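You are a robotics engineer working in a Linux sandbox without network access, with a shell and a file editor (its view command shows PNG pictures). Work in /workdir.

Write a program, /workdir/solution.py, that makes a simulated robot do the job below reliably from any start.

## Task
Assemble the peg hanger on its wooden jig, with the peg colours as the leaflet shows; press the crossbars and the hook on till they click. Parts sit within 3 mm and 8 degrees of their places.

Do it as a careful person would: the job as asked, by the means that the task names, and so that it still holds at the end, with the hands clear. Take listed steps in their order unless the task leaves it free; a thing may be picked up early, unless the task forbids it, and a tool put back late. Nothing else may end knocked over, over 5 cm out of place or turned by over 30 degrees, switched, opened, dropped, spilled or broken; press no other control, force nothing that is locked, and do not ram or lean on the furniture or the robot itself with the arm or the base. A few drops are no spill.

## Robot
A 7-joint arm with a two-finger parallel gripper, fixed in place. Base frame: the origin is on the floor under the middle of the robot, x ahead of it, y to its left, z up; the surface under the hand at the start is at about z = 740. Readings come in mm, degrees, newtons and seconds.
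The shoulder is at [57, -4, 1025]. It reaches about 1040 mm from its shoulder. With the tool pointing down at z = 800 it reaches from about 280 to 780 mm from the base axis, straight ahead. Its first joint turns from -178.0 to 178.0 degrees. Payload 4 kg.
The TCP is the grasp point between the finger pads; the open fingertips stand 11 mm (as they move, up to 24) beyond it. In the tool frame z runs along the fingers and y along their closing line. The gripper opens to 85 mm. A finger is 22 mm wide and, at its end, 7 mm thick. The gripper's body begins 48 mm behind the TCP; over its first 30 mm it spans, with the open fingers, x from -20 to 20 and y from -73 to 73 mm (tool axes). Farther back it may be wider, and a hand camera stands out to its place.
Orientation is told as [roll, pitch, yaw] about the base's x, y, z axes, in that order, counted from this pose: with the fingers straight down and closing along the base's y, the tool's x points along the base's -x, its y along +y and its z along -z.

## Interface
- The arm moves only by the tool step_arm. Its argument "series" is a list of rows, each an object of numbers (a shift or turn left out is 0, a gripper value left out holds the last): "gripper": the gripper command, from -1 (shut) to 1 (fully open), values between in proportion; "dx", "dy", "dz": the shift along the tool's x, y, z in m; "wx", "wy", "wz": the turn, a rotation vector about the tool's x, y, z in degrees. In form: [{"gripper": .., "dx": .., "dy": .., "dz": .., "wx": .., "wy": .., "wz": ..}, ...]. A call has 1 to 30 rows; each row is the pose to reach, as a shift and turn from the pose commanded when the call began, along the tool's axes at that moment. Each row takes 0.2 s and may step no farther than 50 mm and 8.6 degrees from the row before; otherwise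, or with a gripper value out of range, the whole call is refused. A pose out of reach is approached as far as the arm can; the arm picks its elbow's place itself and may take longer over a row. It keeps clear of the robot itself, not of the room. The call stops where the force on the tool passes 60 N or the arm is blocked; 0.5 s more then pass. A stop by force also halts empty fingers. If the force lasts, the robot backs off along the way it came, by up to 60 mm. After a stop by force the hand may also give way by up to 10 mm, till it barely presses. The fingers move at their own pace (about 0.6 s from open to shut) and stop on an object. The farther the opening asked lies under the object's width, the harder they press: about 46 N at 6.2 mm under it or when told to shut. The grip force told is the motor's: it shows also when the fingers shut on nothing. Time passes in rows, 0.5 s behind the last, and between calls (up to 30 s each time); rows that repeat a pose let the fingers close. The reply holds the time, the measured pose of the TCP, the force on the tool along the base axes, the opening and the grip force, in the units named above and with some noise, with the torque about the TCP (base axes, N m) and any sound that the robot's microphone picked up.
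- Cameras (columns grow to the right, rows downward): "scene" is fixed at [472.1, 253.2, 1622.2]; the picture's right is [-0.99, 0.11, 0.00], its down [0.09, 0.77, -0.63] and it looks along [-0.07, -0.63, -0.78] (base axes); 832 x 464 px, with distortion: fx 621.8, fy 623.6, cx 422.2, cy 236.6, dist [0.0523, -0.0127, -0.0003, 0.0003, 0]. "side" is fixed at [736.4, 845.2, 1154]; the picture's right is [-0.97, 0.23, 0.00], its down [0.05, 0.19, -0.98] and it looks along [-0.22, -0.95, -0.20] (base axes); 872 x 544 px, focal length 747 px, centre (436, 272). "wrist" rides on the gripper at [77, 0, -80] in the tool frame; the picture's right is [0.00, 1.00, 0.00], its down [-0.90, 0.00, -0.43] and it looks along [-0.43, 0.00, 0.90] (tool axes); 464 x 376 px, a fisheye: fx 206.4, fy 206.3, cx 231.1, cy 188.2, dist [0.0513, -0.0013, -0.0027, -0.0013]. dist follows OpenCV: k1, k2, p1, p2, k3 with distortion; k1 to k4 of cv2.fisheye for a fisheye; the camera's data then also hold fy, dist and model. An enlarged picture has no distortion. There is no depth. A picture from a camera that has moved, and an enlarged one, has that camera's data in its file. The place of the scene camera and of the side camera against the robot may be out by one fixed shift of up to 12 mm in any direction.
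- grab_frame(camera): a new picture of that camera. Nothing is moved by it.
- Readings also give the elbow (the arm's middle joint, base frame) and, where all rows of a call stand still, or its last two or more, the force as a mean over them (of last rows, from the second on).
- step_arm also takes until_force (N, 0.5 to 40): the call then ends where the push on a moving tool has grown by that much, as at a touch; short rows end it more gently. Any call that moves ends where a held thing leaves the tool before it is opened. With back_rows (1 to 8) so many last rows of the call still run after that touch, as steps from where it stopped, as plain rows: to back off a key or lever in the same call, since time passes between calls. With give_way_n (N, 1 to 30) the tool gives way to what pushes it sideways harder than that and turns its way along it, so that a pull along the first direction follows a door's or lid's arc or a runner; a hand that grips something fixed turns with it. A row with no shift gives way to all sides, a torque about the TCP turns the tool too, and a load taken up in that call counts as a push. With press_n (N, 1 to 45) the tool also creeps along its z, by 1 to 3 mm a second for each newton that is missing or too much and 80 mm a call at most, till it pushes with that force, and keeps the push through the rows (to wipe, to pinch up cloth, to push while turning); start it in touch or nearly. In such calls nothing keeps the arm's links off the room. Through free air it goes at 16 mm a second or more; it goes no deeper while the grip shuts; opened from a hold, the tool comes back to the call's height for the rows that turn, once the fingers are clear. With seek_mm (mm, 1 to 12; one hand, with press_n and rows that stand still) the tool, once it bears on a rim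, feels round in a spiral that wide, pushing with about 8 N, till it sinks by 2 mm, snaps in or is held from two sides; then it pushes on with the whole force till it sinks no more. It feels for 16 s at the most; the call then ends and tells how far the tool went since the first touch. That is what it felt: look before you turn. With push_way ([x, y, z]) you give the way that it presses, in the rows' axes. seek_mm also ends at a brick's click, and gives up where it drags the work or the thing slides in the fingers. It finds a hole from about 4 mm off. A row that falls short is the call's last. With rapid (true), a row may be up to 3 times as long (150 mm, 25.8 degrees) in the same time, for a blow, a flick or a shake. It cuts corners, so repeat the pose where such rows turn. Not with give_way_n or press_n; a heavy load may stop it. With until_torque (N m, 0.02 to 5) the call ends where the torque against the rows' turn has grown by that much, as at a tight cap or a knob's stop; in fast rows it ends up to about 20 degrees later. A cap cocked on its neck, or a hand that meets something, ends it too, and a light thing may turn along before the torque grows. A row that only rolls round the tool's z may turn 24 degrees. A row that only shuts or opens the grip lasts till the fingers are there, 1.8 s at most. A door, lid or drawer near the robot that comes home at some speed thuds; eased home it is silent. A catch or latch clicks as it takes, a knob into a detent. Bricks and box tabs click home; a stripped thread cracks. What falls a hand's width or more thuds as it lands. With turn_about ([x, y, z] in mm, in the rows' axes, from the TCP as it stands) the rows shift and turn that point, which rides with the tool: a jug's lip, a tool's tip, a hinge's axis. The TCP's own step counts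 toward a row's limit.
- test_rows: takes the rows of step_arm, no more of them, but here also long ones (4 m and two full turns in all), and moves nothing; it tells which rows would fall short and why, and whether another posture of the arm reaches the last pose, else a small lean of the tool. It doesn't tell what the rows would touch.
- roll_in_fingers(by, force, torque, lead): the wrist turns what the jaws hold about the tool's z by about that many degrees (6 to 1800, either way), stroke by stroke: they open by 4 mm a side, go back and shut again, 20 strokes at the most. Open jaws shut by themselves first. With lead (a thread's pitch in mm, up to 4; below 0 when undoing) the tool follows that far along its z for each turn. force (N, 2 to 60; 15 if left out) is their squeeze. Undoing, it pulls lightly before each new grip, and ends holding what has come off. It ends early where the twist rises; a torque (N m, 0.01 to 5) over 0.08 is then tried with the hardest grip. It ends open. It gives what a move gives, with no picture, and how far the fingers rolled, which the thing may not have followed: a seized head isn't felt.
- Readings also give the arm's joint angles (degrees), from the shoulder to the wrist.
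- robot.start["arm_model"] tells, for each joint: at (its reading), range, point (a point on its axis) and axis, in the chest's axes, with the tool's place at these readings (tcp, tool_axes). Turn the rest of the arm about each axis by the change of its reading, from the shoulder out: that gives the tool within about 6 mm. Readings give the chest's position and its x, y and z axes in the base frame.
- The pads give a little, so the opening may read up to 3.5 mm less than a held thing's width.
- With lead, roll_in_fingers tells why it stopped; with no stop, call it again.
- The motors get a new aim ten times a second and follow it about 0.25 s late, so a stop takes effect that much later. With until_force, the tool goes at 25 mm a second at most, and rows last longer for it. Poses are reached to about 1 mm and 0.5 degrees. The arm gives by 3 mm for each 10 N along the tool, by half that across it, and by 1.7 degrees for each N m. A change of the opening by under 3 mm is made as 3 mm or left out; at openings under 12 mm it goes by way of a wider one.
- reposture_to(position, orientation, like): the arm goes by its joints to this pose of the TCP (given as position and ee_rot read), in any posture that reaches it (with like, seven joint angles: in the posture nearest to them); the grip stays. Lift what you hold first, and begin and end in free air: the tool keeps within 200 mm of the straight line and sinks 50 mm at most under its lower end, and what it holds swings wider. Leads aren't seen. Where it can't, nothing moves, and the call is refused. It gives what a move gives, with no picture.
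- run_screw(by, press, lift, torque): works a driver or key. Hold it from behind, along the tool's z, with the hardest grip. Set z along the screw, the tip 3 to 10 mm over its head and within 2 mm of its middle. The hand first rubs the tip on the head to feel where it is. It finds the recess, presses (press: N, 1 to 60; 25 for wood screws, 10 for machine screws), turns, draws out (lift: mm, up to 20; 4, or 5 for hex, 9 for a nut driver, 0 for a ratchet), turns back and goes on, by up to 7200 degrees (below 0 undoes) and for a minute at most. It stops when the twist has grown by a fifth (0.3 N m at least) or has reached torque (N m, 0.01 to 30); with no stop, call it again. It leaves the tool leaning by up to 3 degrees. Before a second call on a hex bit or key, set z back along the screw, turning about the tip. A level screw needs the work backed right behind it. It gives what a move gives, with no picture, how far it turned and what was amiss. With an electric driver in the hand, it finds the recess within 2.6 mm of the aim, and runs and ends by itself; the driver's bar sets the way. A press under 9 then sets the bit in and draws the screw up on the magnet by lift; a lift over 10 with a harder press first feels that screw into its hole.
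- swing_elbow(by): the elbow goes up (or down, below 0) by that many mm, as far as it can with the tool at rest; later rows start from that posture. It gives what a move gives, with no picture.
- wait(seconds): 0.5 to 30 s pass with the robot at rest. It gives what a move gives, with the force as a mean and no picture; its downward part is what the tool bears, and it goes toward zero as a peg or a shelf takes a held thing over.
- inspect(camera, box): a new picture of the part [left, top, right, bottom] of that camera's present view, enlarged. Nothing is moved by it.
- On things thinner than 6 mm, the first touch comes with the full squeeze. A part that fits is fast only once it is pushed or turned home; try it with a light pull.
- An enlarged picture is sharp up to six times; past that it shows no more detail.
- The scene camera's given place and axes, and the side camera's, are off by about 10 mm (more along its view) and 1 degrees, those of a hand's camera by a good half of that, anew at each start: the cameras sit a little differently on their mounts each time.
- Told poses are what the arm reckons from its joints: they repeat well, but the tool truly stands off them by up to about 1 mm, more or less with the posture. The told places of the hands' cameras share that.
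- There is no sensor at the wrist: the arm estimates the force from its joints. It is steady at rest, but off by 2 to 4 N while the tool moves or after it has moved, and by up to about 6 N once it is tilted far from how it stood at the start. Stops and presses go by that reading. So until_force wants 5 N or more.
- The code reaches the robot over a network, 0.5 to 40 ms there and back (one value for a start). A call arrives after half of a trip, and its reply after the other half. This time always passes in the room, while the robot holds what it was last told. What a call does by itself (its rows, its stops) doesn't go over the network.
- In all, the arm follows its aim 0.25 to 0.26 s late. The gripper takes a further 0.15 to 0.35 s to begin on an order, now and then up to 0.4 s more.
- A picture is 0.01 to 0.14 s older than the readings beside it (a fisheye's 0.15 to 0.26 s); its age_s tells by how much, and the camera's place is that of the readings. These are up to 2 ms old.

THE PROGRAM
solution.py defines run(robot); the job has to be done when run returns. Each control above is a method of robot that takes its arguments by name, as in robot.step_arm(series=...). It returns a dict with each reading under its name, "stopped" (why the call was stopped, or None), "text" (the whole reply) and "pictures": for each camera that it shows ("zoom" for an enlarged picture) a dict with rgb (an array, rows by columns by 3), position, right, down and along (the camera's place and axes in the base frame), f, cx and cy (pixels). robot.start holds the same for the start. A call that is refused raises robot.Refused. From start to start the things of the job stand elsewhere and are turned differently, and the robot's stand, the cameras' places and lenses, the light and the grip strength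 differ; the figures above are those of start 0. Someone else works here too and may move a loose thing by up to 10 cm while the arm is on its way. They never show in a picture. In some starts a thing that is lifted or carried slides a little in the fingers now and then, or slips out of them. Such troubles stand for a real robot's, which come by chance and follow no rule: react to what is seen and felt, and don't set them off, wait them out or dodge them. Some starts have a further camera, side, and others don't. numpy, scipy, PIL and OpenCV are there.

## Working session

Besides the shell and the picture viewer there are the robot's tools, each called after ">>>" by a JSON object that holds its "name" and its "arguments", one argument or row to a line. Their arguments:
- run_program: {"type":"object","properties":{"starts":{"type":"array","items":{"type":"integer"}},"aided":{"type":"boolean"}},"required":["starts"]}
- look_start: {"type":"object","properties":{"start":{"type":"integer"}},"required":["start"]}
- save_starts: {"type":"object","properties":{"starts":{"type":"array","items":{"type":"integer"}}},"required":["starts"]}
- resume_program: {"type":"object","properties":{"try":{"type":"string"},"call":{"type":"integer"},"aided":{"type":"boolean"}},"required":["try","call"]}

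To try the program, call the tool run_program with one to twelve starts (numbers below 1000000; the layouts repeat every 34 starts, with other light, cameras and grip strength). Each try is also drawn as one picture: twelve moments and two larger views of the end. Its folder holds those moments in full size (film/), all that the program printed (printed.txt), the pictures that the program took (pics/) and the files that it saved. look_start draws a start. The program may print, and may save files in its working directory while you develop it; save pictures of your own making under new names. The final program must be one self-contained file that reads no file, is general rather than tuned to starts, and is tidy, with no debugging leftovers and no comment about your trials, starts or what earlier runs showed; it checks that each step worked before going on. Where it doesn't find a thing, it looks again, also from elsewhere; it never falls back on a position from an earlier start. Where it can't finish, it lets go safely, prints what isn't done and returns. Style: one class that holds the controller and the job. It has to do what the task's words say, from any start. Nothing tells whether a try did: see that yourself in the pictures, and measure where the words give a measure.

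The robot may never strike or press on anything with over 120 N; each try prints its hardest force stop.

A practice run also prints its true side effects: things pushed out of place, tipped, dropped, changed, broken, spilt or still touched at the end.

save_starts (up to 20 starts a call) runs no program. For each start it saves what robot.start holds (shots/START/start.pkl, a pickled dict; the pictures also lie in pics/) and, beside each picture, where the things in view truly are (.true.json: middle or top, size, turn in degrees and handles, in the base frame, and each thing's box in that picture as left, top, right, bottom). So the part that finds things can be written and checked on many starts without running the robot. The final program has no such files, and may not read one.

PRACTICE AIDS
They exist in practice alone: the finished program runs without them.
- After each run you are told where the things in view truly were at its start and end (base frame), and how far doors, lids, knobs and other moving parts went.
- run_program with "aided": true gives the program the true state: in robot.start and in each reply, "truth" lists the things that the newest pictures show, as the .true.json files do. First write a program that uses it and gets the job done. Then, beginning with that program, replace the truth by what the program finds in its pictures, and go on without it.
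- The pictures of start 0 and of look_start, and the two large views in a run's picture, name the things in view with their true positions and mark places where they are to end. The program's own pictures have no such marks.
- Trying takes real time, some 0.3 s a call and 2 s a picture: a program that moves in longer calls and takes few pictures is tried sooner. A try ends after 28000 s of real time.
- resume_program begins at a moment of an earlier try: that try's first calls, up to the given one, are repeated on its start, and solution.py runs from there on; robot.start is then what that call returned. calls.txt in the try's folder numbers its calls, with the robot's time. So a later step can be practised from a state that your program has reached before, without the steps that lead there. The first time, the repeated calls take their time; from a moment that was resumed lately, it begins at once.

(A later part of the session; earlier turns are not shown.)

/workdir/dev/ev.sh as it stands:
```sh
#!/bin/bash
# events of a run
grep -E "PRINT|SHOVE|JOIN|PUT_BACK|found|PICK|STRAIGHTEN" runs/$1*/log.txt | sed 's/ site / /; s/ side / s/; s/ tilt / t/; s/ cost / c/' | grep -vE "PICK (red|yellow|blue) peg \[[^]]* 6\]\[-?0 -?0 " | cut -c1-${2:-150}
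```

>>> {"name": "run_program", "arguments": {
  "starts": [342,344,348,350,352,357,364,367]
}}

```text
start 342: the program ran to its end; ended at 879 s after 499 calls; force stops 0; side effects: none; picture: runs/036_start342/film.png
truly, at the start (base frame, mm): hanger spine middle [653.0, -160.0, 754.0], turned -18.0 degrees; red peg middle [237.0, -590.0, 779.0], turned -135.0 degrees; red peg middle [237.0, -534.0, 779.0], turned -135.0 degrees; red peg middle [209.0, -675.0, 779.0], turned -135.0 degrees; red peg middle [209.0, -619.0, 779.0], turned -135.0 degrees; yellow peg middle [152.0, -619.0, 779.0], turned -135.0 degrees; yellow peg middle [294.0, -590.0, 779.0], turned -135.0 degrees; yellow peg middle [209.0, -562.0, 779.0], turned -135.0 degrees; yellow peg middle [237.0, -647.0, 779.0], turned -135.0 degrees; blue peg middle [265.0, -619.0, 779.0], turned -135.0 degrees; blue peg middle [181.0, -590.0, 779.0], turned -135.0 degrees; blue peg middle [265.0, -562.0, 779.0], turned -135.0 degrees; blue peg middle [181.0, -647.0, 779.0], turned -135.0 degrees; white crossbar middle [441.0, -283.0, 744.0], turned -52.0 degrees; white crossbar middle [578.0, -321.0, 744.0], turned -136.0 degrees; white crossbar middle [602.0, -256.0, 744.0], turned -123.0 degrees
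truly, at the end (base frame, mm): hanger spine middle [432.0, -467.0, 824.0], turned 45.0 degrees; red peg middle [508.0, -437.0, 805.0], turned -135.0 degrees; red peg middle [462.0, -390.0, 805.0], turned -135.0 degrees; red peg middle [437.0, -366.0, 805.0], turned -135.0 degrees; red peg middle [534.0, -462.0, 805.0], turned -135.0 degrees; yellow peg middle [384.0, -419.0, 805.0], turned -134.0 degrees; yellow peg middle [409.0, -443.0, 805.0], turned -135.0 degrees; yellow peg middle [456.0, -490.0, 805.0], turned -135.0 degrees; yellow peg middle [480.0, -514.0, 805.0], turned -135.0 degrees; blue peg middle [356.0, -497.0, 805.0], turned -137.0 degrees; blue peg middle [403.0, -543.0, 805.0], turned -135.0 degrees; blue peg middle [331.0, -472.0, 805.0], turned -134.0 degrees; blue peg middle [427.0, -568.0, 805.0], turned -135.0 degrees; white crossbar middle [485.0, -414.0, 824.0], turned -135.0 degrees; white crossbar middle [432.0, -467.0, 824.0], turned -135.0 degrees; white crossbar middle [379.0, -520.0, 824.0], turned -135.0 degrees
the crossbar is not where it should be
the crossbar is not where it should be
The hanger is assembled.
calls 499 cpu 71 clock 879.1

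start 344: the program ran to its end; ended at 1065 s after 553 calls; force stops 0; side effects: none; picture: runs/036_start344/film.png
truly, at the start (base frame, mm): hanger spine middle [803.0, -317.0, 754.0], turned 132.0 degrees; red peg middle [308.0, -590.0, 779.0], turned -135.0 degrees; red peg middle [308.0, -534.0, 779.0], turned -135.0 degrees; red peg middle [280.0, -675.0, 779.0], turned -135.0 degrees; red peg middle [280.0, -619.0, 779.0], turned -135.0 degrees; yellow peg middle [223.0, -619.0, 779.0], turned -135.0 degrees; yellow peg middle [364.0, -590.0, 779.0], turned -135.0 degrees; yellow peg middle [280.0, -562.0, 779.0], turned -135.0 degrees; yellow peg middle [308.0, -647.0, 779.0], turned -135.0 degrees; blue peg middle [336.0, -619.0, 779.0], turned -135.0 degrees; blue peg middle [251.0, -590.0, 779.0], turned -135.0 degrees; blue peg middle [336.0, -562.0, 779.0], turned -135.0 degrees; blue peg middle [251.0, -647.0, 779.0], turned -135.0 degrees; white crossbar middle [411.0, -371.0, 744.0], turned -40.0 degrees; white crossbar middle [562.0, -308.0, 744.0], turned -134.0 degrees; white crossbar middle [609.0, -265.0, 744.0], turned -118.0 degrees
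truly, at the end (base frame, mm): hanger spine middle [503.0, -467.0, 824.0], turned 45.0 degrees; red peg middle [579.0, -437.0, 805.0], turned -135.0 degrees; red peg middle [532.0, -390.0, 805.0], turned -135.0 degrees; red peg middle [508.0, -366.0, 805.0], turned -135.0 degrees; red peg middle [604.0, -461.0, 805.0], turned -135.0 degrees; yellow peg middle [526.0, -490.0, 805.0], turned -135.0 degrees; yellow peg middle [455.0, -419.0, 805.0], turned -136.0 degrees; yellow peg middle [479.0, -443.0, 805.0], turned -135.0 degrees; yellow peg middle [551.0, -515.0, 805.0], turned -135.0 degrees; blue peg middle [426.0, -497.0, 805.0], turned -135.0 degrees; blue peg middle [473.0, -543.0, 805.0], turned 47.0 degrees; blue peg middle [402.0, -472.0, 805.0], turned -135.0 degrees; blue peg middle [498.0, -567.0, 805.0], turned -135.0 degrees; white crossbar middle [503.0, -467.0, 824.0], turned 45.0 degrees; white crossbar middle [556.0, -414.0, 824.0], turned -135.0 degrees; white crossbar middle [450.0, -520.0, 824.0], turned -135.0 degrees
the arm was stopped on its way (stopped in row 11: the held thing left the tool; the commanded pose is now the measured one)
the arm was stopped on its way (stopped in row 24: the held thing left the tool; the commanded pose is now the measured one)
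The hanger is assembled.
calls 553 cpu 149 clock 1064.9

start 348: the program ran to its end; ended at 698 s after 406 calls; force stops 0; side effects: none; picture: runs/036_start348/film.png
truly, at the start (base frame, mm): hanger spine middle [699.0, -71.0, 754.0], turned -48.0 degrees; red peg middle [308.0, -449.0, 779.0], turned -135.0 degrees; red peg middle [308.0, -392.0, 779.0], turned -135.0 degrees; red peg middle [280.0, -534.0, 779.0], turned -135.0 degrees; red peg middle [279.0, -477.0, 779.0], turned -135.0 degrees; yellow peg middle [223.0, -477.0, 779.0], turned -135.0 degrees; yellow peg middle [364.0, -449.0, 779.0], turned -135.0 degrees; yellow peg middle [279.0, -421.0, 779.0], turned -135.0 degrees; yellow peg middle [308.0, -505.0, 779.0], turned -135.0 degrees; blue peg middle [336.0, -477.0, 779.0], turned -135.0 degrees; blue peg middle [251.0, -449.0, 779.0], turned -135.0 degrees; blue peg middle [336.0, -421.0, 779.0], turned -135.0 degrees; blue peg middle [251.0, -505.0, 779.0], turned -135.0 degrees; white crossbar middle [586.0, -193.0, 744.0], turned -144.0 degrees; white crossbar middle [613.0, -122.0, 744.0], turned -143.0 degrees; white crossbar middle [684.0, -123.0, 744.0], turned -133.0 degrees
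truly, at the end (base frame, mm): hanger spine middle [502.0, -326.0, 824.0], turned -135.0 degrees; red peg middle [532.0, -249.0, 805.0], turned -133.0 degrees; red peg middle [507.0, -225.0, 805.0], turned -135.0 degrees; red peg middle [604.0, -320.0, 805.0], turned -135.0 degrees; red peg middle [579.0, -295.0, 805.0], turned -135.0 degrees; yellow peg middle [551.0, -373.0, 805.0], turned -135.0 degrees; yellow peg middle [454.0, -278.0, 805.0], turned -134.0 degrees; yellow peg middle [479.0, -303.0, 805.0], turned -135.0 degrees; yellow peg middle [526.0, -349.0, 805.0], turned -135.0 degrees; blue peg middle [426.0, -356.0, 805.0], turned -135.0 degrees; blue peg middle [473.0, -402.0, 805.0], turned -135.0 degrees; blue peg middle [402.0, -331.0, 805.0], turned -135.0 degrees; blue peg middle [497.0, -427.0, 805.0], turned -135.0 degrees; white crossbar middle [555.0, -272.0, 824.0], turned -135.0 degrees; white crossbar middle [449.0, -379.0, 824.0], turned -135.0 degrees; white crossbar middle [502.0, -326.0, 824.0], turned -135.0 degrees
The hanger is assembled.
calls 406 cpu 40 clock 698.5

start 350: the program ran to its end; ended at 753 s after 432 calls; force stops 0; side effects: none; picture: runs/036_start350/film.png
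truly, at the start (base frame, mm): hanger spine middle [770.0, -324.0, 754.0], turned 96.0 degrees; red peg middle [237.0, -590.0, 779.0], turned -135.0 degrees; red peg middle [237.0, -534.0, 779.0], turned -135.0 degrees; red peg middle [209.0, -675.0, 779.0], turned -135.0 degrees; red peg middle [209.0, -619.0, 779.0], turned -135.0 degrees; yellow peg middle [152.0, -619.0, 779.0], turned -135.0 degrees; yellow peg middle [294.0, -590.0, 779.0], turned -135.0 degrees; yellow peg middle [209.0, -562.0, 779.0], turned -135.0 degrees; yellow peg middle [237.0, -647.0, 779.0], turned -135.0 degrees; blue peg middle [265.0, -619.0, 779.0], turned -135.0 degrees; blue peg middle [181.0, -590.0, 779.0], turned -135.0 degrees; blue peg middle [265.0, -562.0, 779.0], turned -135.0 degrees; blue peg middle [181.0, -647.0, 779.0], turned -135.0 degrees; white crossbar middle [559.0, -357.0, 744.0], turned -124.0 degrees; white crossbar middle [607.0, -311.0, 744.0], turned -135.0 degrees; white crossbar middle [483.0, -250.0, 744.0], turned 142.0 degrees
truly, at the end (base frame, mm): hanger spine middle [432.0, -467.0, 824.0], turned 45.0 degrees; red peg middle [508.0, -438.0, 805.0], turned -136.0 degrees; red peg middle [462.0, -391.0, 805.0], turned -135.0 degrees; red peg middle [436.0, -366.0, 805.0], turned -135.0 degrees; red peg middle [533.0, -462.0, 805.0], turned -135.0 degrees; yellow peg middle [384.0, -419.0, 805.0], turned -135.0 degrees; yellow peg middle [408.0, -444.0, 805.0], turned -135.0 degrees; yellow peg middle [454.0, -491.0, 805.0], turned -135.0 degrees; yellow peg middle [480.0, -516.0, 805.0], turned -136.0 degrees; blue peg middle [355.0, -497.0, 805.0], turned -135.0 degrees; blue peg middle [402.0, -544.0, 805.0], turned -135.0 degrees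; blue peg middle [331.0, -472.0, 805.0], turned -136.0 degrees; blue peg middle [427.0, -569.0, 805.0], turned -135.0 degrees; white crossbar middle [432.0, -467.0, 824.0], turned -135.0 degrees; white crossbar middle [379.0, -520.0, 824.0], turned -135.0 degrees; white crossbar middle [485.0, -414.0, 824.0], turned 45.0 degrees
The hanger is assembled.
calls 432 cpu 51 clock 752.6

start 352: the program ran to its end; ended at 993 s after 603 calls; force stops 0; side effects: none; picture: runs/036_start352/film.png
truly, at the start (base frame, mm): hanger spine middle [735.0, -242.0, 754.0], turned -64.0 degrees; red peg middle [272.0, -626.0, 779.0], turned -135.0 degrees; red peg middle [272.0, -569.0, 779.0], turned -135.0 degrees; red peg middle [244.0, -711.0, 779.0], turned -135.0 degrees; red peg middle [244.0, -654.0, 779.0], turned -135.0 degrees; yellow peg middle [188.0, -654.0, 779.0], turned -135.0 degrees; yellow peg middle [329.0, -626.0, 779.0], turned -135.0 degrees; yellow peg middle [244.0, -597.0, 779.0], turned -135.0 degrees; yellow peg middle [273.0, -682.0, 779.0], turned -135.0 degrees; blue peg middle [301.0, -654.0, 779.0], turned -135.0 degrees; blue peg middle [216.0, -626.0, 779.0], turned -135.0 degrees; blue peg middle [301.0, -597.0, 779.0], turned -135.0 degrees; blue peg middle [216.0, -682.0, 779.0], turned -135.0 degrees; white crossbar middle [591.0, -378.0, 744.0], turned -135.0 degrees; white crossbar middle [626.0, -343.0, 744.0], turned -135.0 degrees; white crossbar middle [661.0, -307.0, 744.0], turned -135.0 degrees
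truly, at the end (base frame, mm): hanger spine middle [467.0, -502.0, 824.0], turned -135.0 degrees; red peg middle [496.0, -426.0, 805.0], turned -135.0 degrees; red peg middle [568.0, -497.0, 805.0], turned -136.0 degrees; red peg middle [472.0, -401.0, 805.0], turned -139.0 degrees; red peg middle [543.0, -473.0, 805.0], turned -135.0 degrees; yellow peg middle [188.0, -654.0, 779.0], turned -135.0 degrees; yellow peg middle [329.0, -626.0, 779.0], turned -135.0 degrees; yellow peg middle [244.0, -597.0, 779.0], turned -135.0 degrees; yellow peg middle [273.0, -682.0, 779.0], turned -135.0 degrees; blue peg middle [301.0, -654.0, 779.0], turned -135.0 degrees; blue peg middle [216.0, -626.0, 779.0], turned -135.0 degrees; blue peg middle [301.0, -597.0, 779.0], turned -135.0 degrees; blue peg middle [216.0, -682.0, 779.0], turned -135.0 degrees; white crossbar middle [467.0, -502.0, 824.0], turned -135.0 degrees; white crossbar middle [520.0, -449.0, 824.0], turned -135.0 degrees; white crossbar middle [414.0, -556.0, 824.0], turned 45.0 degrees
the arm was stopped on its way (stopped in row 11: the held thing left the tool; the commanded pose is now the measured one)
the red peg is not in the fingers
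no red peg is to be found
no red peg is to be found
no red peg is to be found
no red peg is to be found
Not done: red peg, yellow peg, yellow peg, yellow peg, yellow peg, blue peg, blue peg, blue peg, blue peg, hook
calls 603 cpu 162 clock 992.9

start 357: the program ran to its end; ended at 763 s after 432 calls; force stops 0; side effects: none; picture: runs/036_start357/film.png
truly, at the start (base frame, mm): hanger spine middle [613.0, -253.0, 754.0], turned -44.0 degrees; red peg middle [202.0, -555.0, 779.0], turned -135.0 degrees; red peg middle [202.0, -498.0, 779.0], turned -135.0 degrees; red peg middle [173.0, -640.0, 779.0], turned -135.0 degrees; red peg middle [173.0, -583.0, 779.0], turned -135.0 degrees; yellow peg middle [117.0, -583.0, 779.0], turned -135.0 degrees; yellow peg middle [258.0, -555.0, 779.0], turned -135.0 degrees; yellow peg middle [173.0, -527.0, 779.0], turned -135.0 degrees; yellow peg middle [202.0, -612.0, 779.0], turned -135.0 degrees; blue peg middle [230.0, -583.0, 779.0], turned -135.0 degrees; blue peg middle [145.0, -555.0, 779.0], turned -135.0 degrees; blue peg middle [230.0, -527.0, 779.0], turned -135.0 degrees; blue peg middle [145.0, -612.0, 779.0], turned -135.0 degrees; white crossbar middle [510.0, -318.0, 744.0], turned -139.0 degrees; white crossbar middle [559.0, -271.0, 744.0], turned -131.0 degrees; white crossbar middle [359.0, -275.0, 744.0], turned -40.0 degrees
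truly, at the end (base frame, mm): hanger spine middle [396.0, -432.0, 824.0], turned -135.0 degrees; red peg middle [426.0, -355.0, 805.0], turned -135.0 degrees; red peg middle [401.0, -331.0, 805.0], turned -135.0 degrees; red peg middle [497.0, -427.0, 805.0], turned -135.0 degrees; red peg middle [472.0, -403.0, 805.0], turned -135.0 degrees; yellow peg middle [348.0, -384.0, 805.0], turned -135.0 degrees; yellow peg middle [373.0, -409.0, 805.0], turned -134.0 degrees; yellow peg middle [420.0, -456.0, 805.0], turned -135.0 degrees; yellow peg middle [445.0, -480.0, 805.0], turned -136.0 degrees; blue peg middle [366.0, -508.0, 805.0], turned -135.0 degrees; blue peg middle [391.0, -533.0, 805.0], turned -135.0 degrees; blue peg middle [320.0, -461.0, 805.0], turned -135.0 degrees; blue peg middle [295.0, -437.0, 805.0], turned -137.0 degrees; white crossbar middle [396.0, -432.0, 824.0], turned -135.0 degrees; white crossbar middle [449.0, -379.0, 824.0], turned -135.0 degrees; white crossbar middle [343.0, -485.0, 824.0], turned 45.0 degrees
The hanger is assembled.
calls 432 cpu 55 clock 763.1

start 364: the program ran to its end; ended at 1015 s after 566 calls; force stops 1, the hardest at 60 N; side effects: none; picture: runs/036_start364/film.png
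truly, at the start (base frame, mm): hanger spine middle [816.0, -181.0, 754.0], turned 166.0 degrees; red peg middle [343.0, -555.0, 779.0], turned -135.0 degrees; red peg middle [343.0, -499.0, 779.0], turned -135.0 degrees; red peg middle [315.0, -640.0, 779.0], turned -135.0 degrees; red peg middle [315.0, -583.0, 779.0], turned -135.0 degrees; yellow peg middle [258.0, -583.0, 779.0], turned -135.0 degrees; yellow peg middle [400.0, -555.0, 779.0], turned -135.0 degrees; yellow peg middle [315.0, -527.0, 779.0], turned -135.0 degrees; yellow peg middle [343.0, -612.0, 779.0], turned -135.0 degrees; blue peg middle [371.0, -583.0, 779.0], turned -135.0 degrees; blue peg middle [286.0, -555.0, 779.0], turned -135.0 degrees; blue peg middle [371.0, -527.0, 779.0], turned -135.0 degrees; blue peg middle [286.0, -612.0, 779.0], turned -135.0 degrees; white crossbar middle [620.0, -315.0, 744.0], turned -133.0 degrees; white crossbar middle [659.0, -275.0, 744.0], turned -137.0 degrees; white crossbar middle [688.0, -243.0, 744.0], turned -139.0 degrees
truly, at the end (base frame, mm): hanger spine middle [538.0, -431.0, 824.0], turned 45.0 degrees; red peg middle [568.0, -355.0, 805.0], turned -135.0 degrees; red peg middle [543.0, -331.0, 805.0], turned -135.0 degrees; red peg middle [639.0, -427.0, 805.0], turned -137.0 degrees; red peg middle [615.0, -402.0, 805.0], turned -135.0 degrees; yellow peg middle [586.0, -480.0, 805.0], turned -134.0 degrees; yellow peg middle [490.0, -383.0, 805.0], turned -135.0 degrees; yellow peg middle [514.0, -408.0, 805.0], turned -135.0 degrees; yellow peg middle [561.0, -455.0, 805.0], turned -134.0 degrees; blue peg middle [462.0, -461.0, 805.0], turned -136.0 degrees; blue peg middle [508.0, -508.0, 805.0], turned -135.0 degrees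; blue peg middle [437.0, -436.0, 805.0], turned -135.0 degrees; blue peg middle [533.0, -533.0, 805.0], turned -135.0 degrees; white crossbar middle [485.0, -484.0, 824.0], turned -135.0 degrees; white crossbar middle [538.0, -431.0, 824.0], turned -135.0 degrees; white crossbar middle [591.0, -378.0, 824.0], turned -135.0 degrees
the fingers have missed the crossbar
the fingers have missed the crossbar
the fingers have missed the crossbar
the fingers have missed the crossbar
The hanger is assembled.
calls 566 cpu 93 clock 1015.0

start 367: the program ran to its end; ended at 836 s after 448 calls; force stops 1, the hardest at 60 N; side effects: none; picture: runs/036_start367/film.png
truly, at the start (base frame, mm): hanger spine middle [854.0, -280.0, 754.0], turned -39.0 degrees; red peg middle [343.0, -555.0, 779.0], turned -135.0 degrees; red peg middle [343.0, -498.0, 779.0], turned -135.0 degrees; red peg middle [315.0, -640.0, 779.0], turned -135.0 degrees; red peg middle [315.0, -583.0, 779.0], turned -135.0 degrees; yellow peg middle [258.0, -583.0, 779.0], turned -135.0 degrees; yellow peg middle [400.0, -555.0, 779.0], turned -135.0 degrees; yellow peg middle [315.0, -527.0, 779.0], turned -135.0 degrees; yellow peg middle [343.0, -612.0, 779.0], turned -135.0 degrees; blue peg middle [371.0, -583.0, 779.0], turned -135.0 degrees; blue peg middle [287.0, -555.0, 779.0], turned -135.0 degrees; blue peg middle [371.0, -527.0, 779.0], turned -135.0 degrees; blue peg middle [287.0, -612.0, 779.0], turned -135.0 degrees; white crossbar middle [614.0, -268.0, 744.0], turned 52.0 degrees; white crossbar middle [660.0, -249.0, 744.0], turned -135.0 degrees; white crossbar middle [750.0, -257.0, 744.0], turned -140.0 degrees
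truly, at the end (base frame, mm): hanger spine middle [538.0, -431.0, 824.0], turned -135.0 degrees; red peg middle [568.0, -355.0, 805.0], turned -136.0 degrees; red peg middle [543.0, -331.0, 805.0], turned -135.0 degrees; red peg middle [639.0, -427.0, 805.0], turned -135.0 degrees; red peg middle [615.0, -402.0, 805.0], turned -135.0 degrees; yellow peg middle [562.0, -455.0, 805.0], turned -135.0 degrees; yellow peg middle [490.0, -384.0, 805.0], turned -134.0 degrees; yellow peg middle [515.0, -408.0, 805.0], turned -135.0 degrees; yellow peg middle [586.0, -479.0, 805.0], turned -135.0 degrees; blue peg middle [462.0, -461.0, 805.0], turned -135.0 degrees; blue peg middle [508.0, -508.0, 805.0], turned -135.0 degrees; blue peg middle [437.0, -436.0, 805.0], turned -135.0 degrees; blue peg middle [533.0, -533.0, 805.0], turned -135.0 degrees; white crossbar middle [591.0, -378.0, 824.0], turned 45.0 degrees; white crossbar middle [538.0, -431.0, 824.0], turned -135.0 degrees; white crossbar middle [485.0, -485.0, 824.0], turned -135.0 degrees
the fingers have missed the hook
The hanger is assembled.
calls 448 cpu 108 clock 836.4
```

```bash
cd /workdir && bash dev/ev.sh 036_start352 170; echo; grep -n -B14 -A3 "held thing left" runs/036_start352/log.txt | cut -c1-190 | head -60; echo; grep -n -B12 -A2 "not in the fingers" runs/036_start352/log.txt | cut -c1-190
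```

```text
#33   found crossbar [174.1 -1.1 0][-0 0 90]
#33   found crossbar [273.8 -1.2 0][-0 -0 89.9]
#33   found crossbar [223.9 -1 0][-0 0 89.9]
#33   found spine [371.7 -7.6 -0][0 -0 70.8]
#33   found hook [-247.4 -48.2 15.5][-86.3 -46.7 42.8]
#35 PICK spine [371.7 -7.6 -0][0 -0 70.8] [0 0 5] w 16 s1 t4 0 0 c4 -> [0 0 70][0 0 0]
#51 PICK crossbar [223.9 -1 0][-0 0 89.9] [0 0 4] w 19 s1 t0 0 0 c0 -> [75 0 80][0 0 90]
#71 PICK crossbar [273.8 -1.2 0][-0 -0 89.9] [0 0 4] w 19 s1 t0 0 0 c0 -> [0 0 80][0 0 90]
PRINT the arm was stopped on its way (stopped in row 11: the held thing left the tool; the commanded pose is now the measured one)
#109   found crossbar [174.2 -1.3 0][-0 0 90]
#109   found crossbar [19.7 59.6 46][-31.4 -19.1 -74.3]
#109   found hook [-247 -48.1 15.5][-86.3 -46.8 42.9]
#109 PICK crossbar [174.2 -1.3 0][-0 0 90] [50 0 4] w 19 s1 t0 0 0 c25 -> [0 0 80][0 0 90]
#137 PICK crossbar [19.7 59.6 46][-31.4 -19.1 -74.3] [74 0 4] w 19 s-1 t-10 0 -4 c66 -> [252 72 0][0 0 30]
#150 PICK crossbar [252 72 0][0 0 30] [0 0 4] w 19 s1 t0 0 0 c0 -> [-75 0 80][0 0 90]
PRINT the red peg is not in the fingers
#353   found hook [-247.3 -48.1 15.5][-86.3 -46.7 42.8]
PRINT no red peg is to be found
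#438   found hook [-247.3 -48.1 15.5][-86.3 -46.7 42.8]
PRINT no red peg is to be found
#517   found hook [-247.1 -48.1 15.5][-86.3 -46.7 42.8]
PRINT no red peg is to be found
#602   found hook [-247.4 -48.3 15.5][-86.3 -46.7 42.8]
PRINT no red peg is to be found
PRINT Not done: red peg, yellow peg, yellow peg, yellow peg, yellow peg, blue peg, blue peg, blue peg, blue peg, hook
PRINT calls 603 cpu 162 clock 992.9

111-#66  step3  [74.6 -1.4 107.1] psi 90 lean 0 err [-0.1 -0.4 12.1] 0.1 F [-4 4 18] op 18.9  
112-#67  step3  [74.7 -1.3 107.1] psi 90 lean 0 err [-0.1 -0.3 15.1] 0.2 F [-5 5 22] op 18.9  
113-#68  step3  [74.7 -0.9 106.4] psi 90 lean 0 err [-0.1 0.1 17.4] 0.2 F [-7 7 24] op 18.9  ['heard: snap']
114-#69  step2  [74.7 -0.9 106.4] psi 90 lean 0 err [0 0 1.5] 0.1 F [0 0 3] op 18.9  
115-#70  step3 g27 [74.6 -0.8 106.3] psi 90 lean 0 err [-0.1 0.1 1.4] 0.1 F [1 0 1] op 27.3  
116-#71  step8  [74.6 -0.5 176.8] psi 90 lean 0 err [-0.1 0.1 0.5] 0.0 F [0 -1 2] op 27.3  
117-#71 PICK crossbar [273.8 -1.2 0][-0 -0 89.9] site [0 0 4] w 19 side 1 tilt 0 0 0 cost 0 -> [0 0 80][0 0 90]
118-#72  step9 g29 [274.1 -1.2 95.4] psi 90 lean 0 err [0.3 -0.1 -0.5] 0.3 F [0 -1 2] op 27.3  
119-#73  fit59 crossbar v1 sup 0.99 [274.5 -1.4 0][-0 0 90] d [0.6 -0.2 -0] [-0 -0 0.1]
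120-#74  step3  [274.5 -2 85.6] psi 90 lean 0 err [-0 -0.6 -0.3] 0.3 F [0 -1 2] op 27.3  
121-#75  step17 uf [273.7 -1.5 26.1] psi 90 lean 0 err [-0.8 -0.2 0.2] 0.3 F [1 -1 2] op 27.3  
122-#76  step3 g0 [274.3 -1.3 25.8] psi 90 lean 0 err [-0.2 0.1 -0.1] 0.2 F [0 0 2] op 18.9  
123-#77  step7  [274.3 -1.6 65.8] psi 90 lean 0 err [-0.2 -0.2 -0.1] 0.2 F [0 0 1] op 18.9  
124-#77 INSERT crossbar
125:#78  step12  [-0.5 -0.5 140.7] psi 90 lean 0 err [-0.5 -0.5 -0.1] 0.1 F [-1 0 2] op 0.0 stopped in row 11: the held thing left the to ['stopped in row 11: the held thing left the tool; t
126:PRINT the arm was stopped on its way (stopped in row 11: the held thing left the tool; the commanded pose is now the measured one)
127-#79  step9  [-0.3 -0.4 200.5] psi 90 lean 0 err [0.1 0.1 -0.2] 0.1 F [1 0 2] op 0.0  
128-#79 REVIEW
129-#80  step18 g85 [-15.9 30.3 247.8] psi -0 lean 15 err [0.4 0.3 0] 0.1 F [0 -1 1] op 85.3  
--
351-#248  step7  [-299.9 11.2 119.8] psi 0 lean 20 err [-0.2 -0.2 0.5] 0.3 F [0 0 1] op 12.0  
352-#248 INSERT red peg
353-#249  step16  [79.3 50.6 177.4] psi 0 lean 20 err [-0.1 0.6 -0.3] 0.2 F [0 -1 2] op 12.0  
354-#250  fit131 red peg v1 sup 0.96 [4.5 -0.2 74.8][0.3 -179.9 -0.7] d [0.1 0.2 1.1] [0.3 0.2 0.2]
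355-#251  step3  [80 49.3 171.2] psi 0 lean 20 err [0.6 -0.3 -0.6] 0.2 F [-1 -1 1] op 12.0  
356-#252  step16 uf [79.5 49.5 162.2] psi 0 lean 20 err [0.2 -0.1 11.4] 0.2 F [-1 0 2] op 12.0 stopped in row 12: the force on the tool chan ["stopped in row 12: the force on the tool change
357-#253  step3  [79.7 49.7 166.7] psi 0 lean 19 err [0.3 0.1 -0.5] 0.3 F [-1 -1 1] op 12.0  
358-#254  fit132 red peg v1 sup 0.88 [4.2 0.3 74.3][-0.3 179.7 0.2] d [0 0.1 0] [-0.1 -0 -0]
359-#254  fit133 crossbar v1 sup 0.94 [75.3 -0.4 80][0 -0 90] d [0.3 -0.4 0] [0 0 -0]
360-#255  step3  [79.6 67.7 166.2] psi 0 lean 20 err [-0.2 0.5 -0] 0.2 F [0 -1 0] op 12.0  
361-#256  step7 uf [80 66.8 160.8] psi 0 lean 20 err [0.1 -0.4 -0] 0.2 F [0 0 1] op 12.0  
362-#257  fit134 crossbar v1 sup 0.95 [74.9 -0.5 80.2][0.2 -0.2 90] d [-0.3 -0.1 0.2] [0.3 -0 0.1]
363-#258  step4 uf [80 66.9 157.9] psi 0 lean 20 err [0.2 -0.3 -0.7] 0.2 F [0 -1 1] op 12.0  
364-#259  fit135 crossbar v1 sup 0.96 [75.1 -0.4 80.2][0.3 -0.3 90] d [-0.2 -0.1 0.2] [0.4 -0 0]
365:#260  step16 uf [79.5 67.3 139.8] psi 0 lean 20 err [-0.4 0.1 14.6] 0.3 F [1 -1 2] op 0.0 stopped in row 7: the held thing left the too ['stopped in row 7: the held thing left the tool; 
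366-#261  step15  [79.9 67.6 178.5] psi 0 lean 20 err [0.1 0.4 0.3] 0.3 F [0 0 2] op 0.0  
367-#262  step6  [79.1 49.6 178.8] psi 0 lean 19 err [-0.4 0.1 0.6] 0.3 F [0 0 1] op 0.0  
368-PRINT the red peg is not in the fingers

356-#252  step16 uf [79.5 49.5 162.2] psi 0 lean 20 err [0.2 -0.1 11.4] 0.2 F [-1 0 2] op 12.0 stopped in row 12: the force on the tool chan ["stopped in row 12: the force on the tool change
357-#253  step3  [79.7 49.7 166.7] psi 0 lean 19 err [0.3 0.1 -0.5] 0.3 F [-1 -1 1] op 12.0  
358-#254  fit132 red peg v1 sup 0.88 [4.2 0.3 74.3][-0.3 179.7 0.2] d [0 0.1 0] [-0.1 -0 -0]
359-#254  fit133 crossbar v1 sup 0.94 [75.3 -0.4 80][0 -0 90] d [0.3 -0.4 0] [0 0 -0]
360-#255  step3  [79.6 67.7 166.2] psi 0 lean 20 err [-0.2 0.5 -0] 0.2 F [0 -1 0] op 12.0  
361-#256  step7 uf [80 66.8 160.8] psi 0 lean 20 err [0.1 -0.4 -0] 0.2 F [0 0 1] op 12.0  
362-#257  fit134 crossbar v1 sup 0.95 [74.9 -0.5 80.2][0.2 -0.2 90] d [-0.3 -0.1 0.2] [0.3 -0 0.1]
363-#258  step4 uf [80 66.9 157.9] psi 0 lean 20 err [0.2 -0.3 -0.7] 0.2 F [0 -1 1] op 12.0  
364-#259  fit135 crossbar v1 sup 0.96 [75.1 -0.4 80.2][0.3 -0.3 90] d [-0.2 -0.1 0.2] [0.4 -0 0]
365-#260  step16 uf [79.5 67.3 139.8] psi 0 lean 20 err [-0.4 0.1 14.6] 0.3 F [1 -1 2] op 0.0 stopped in row 7: the held thing left the too ['stopped in row 7: the held thing left the tool; 
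366-#261  step15  [79.9 67.6 178.5] psi 0 lean 20 err [0.1 0.4 0.3] 0.3 F [0 0 2] op 0.0  
367-#262  step6  [79.1 49.6 178.8] psi 0 lean 19 err [-0.4 0.1 0.6] 0.3 F [0 0 1] op 0.0  
368:PRINT the red peg is not in the fingers
369-#263  step9  [79 49.6 239] psi 0 lean 19 err [-0.1 -0.1 0.2] 0.0 F [-1 -1 1] op 0.0  
370-#263 REVIEW
```

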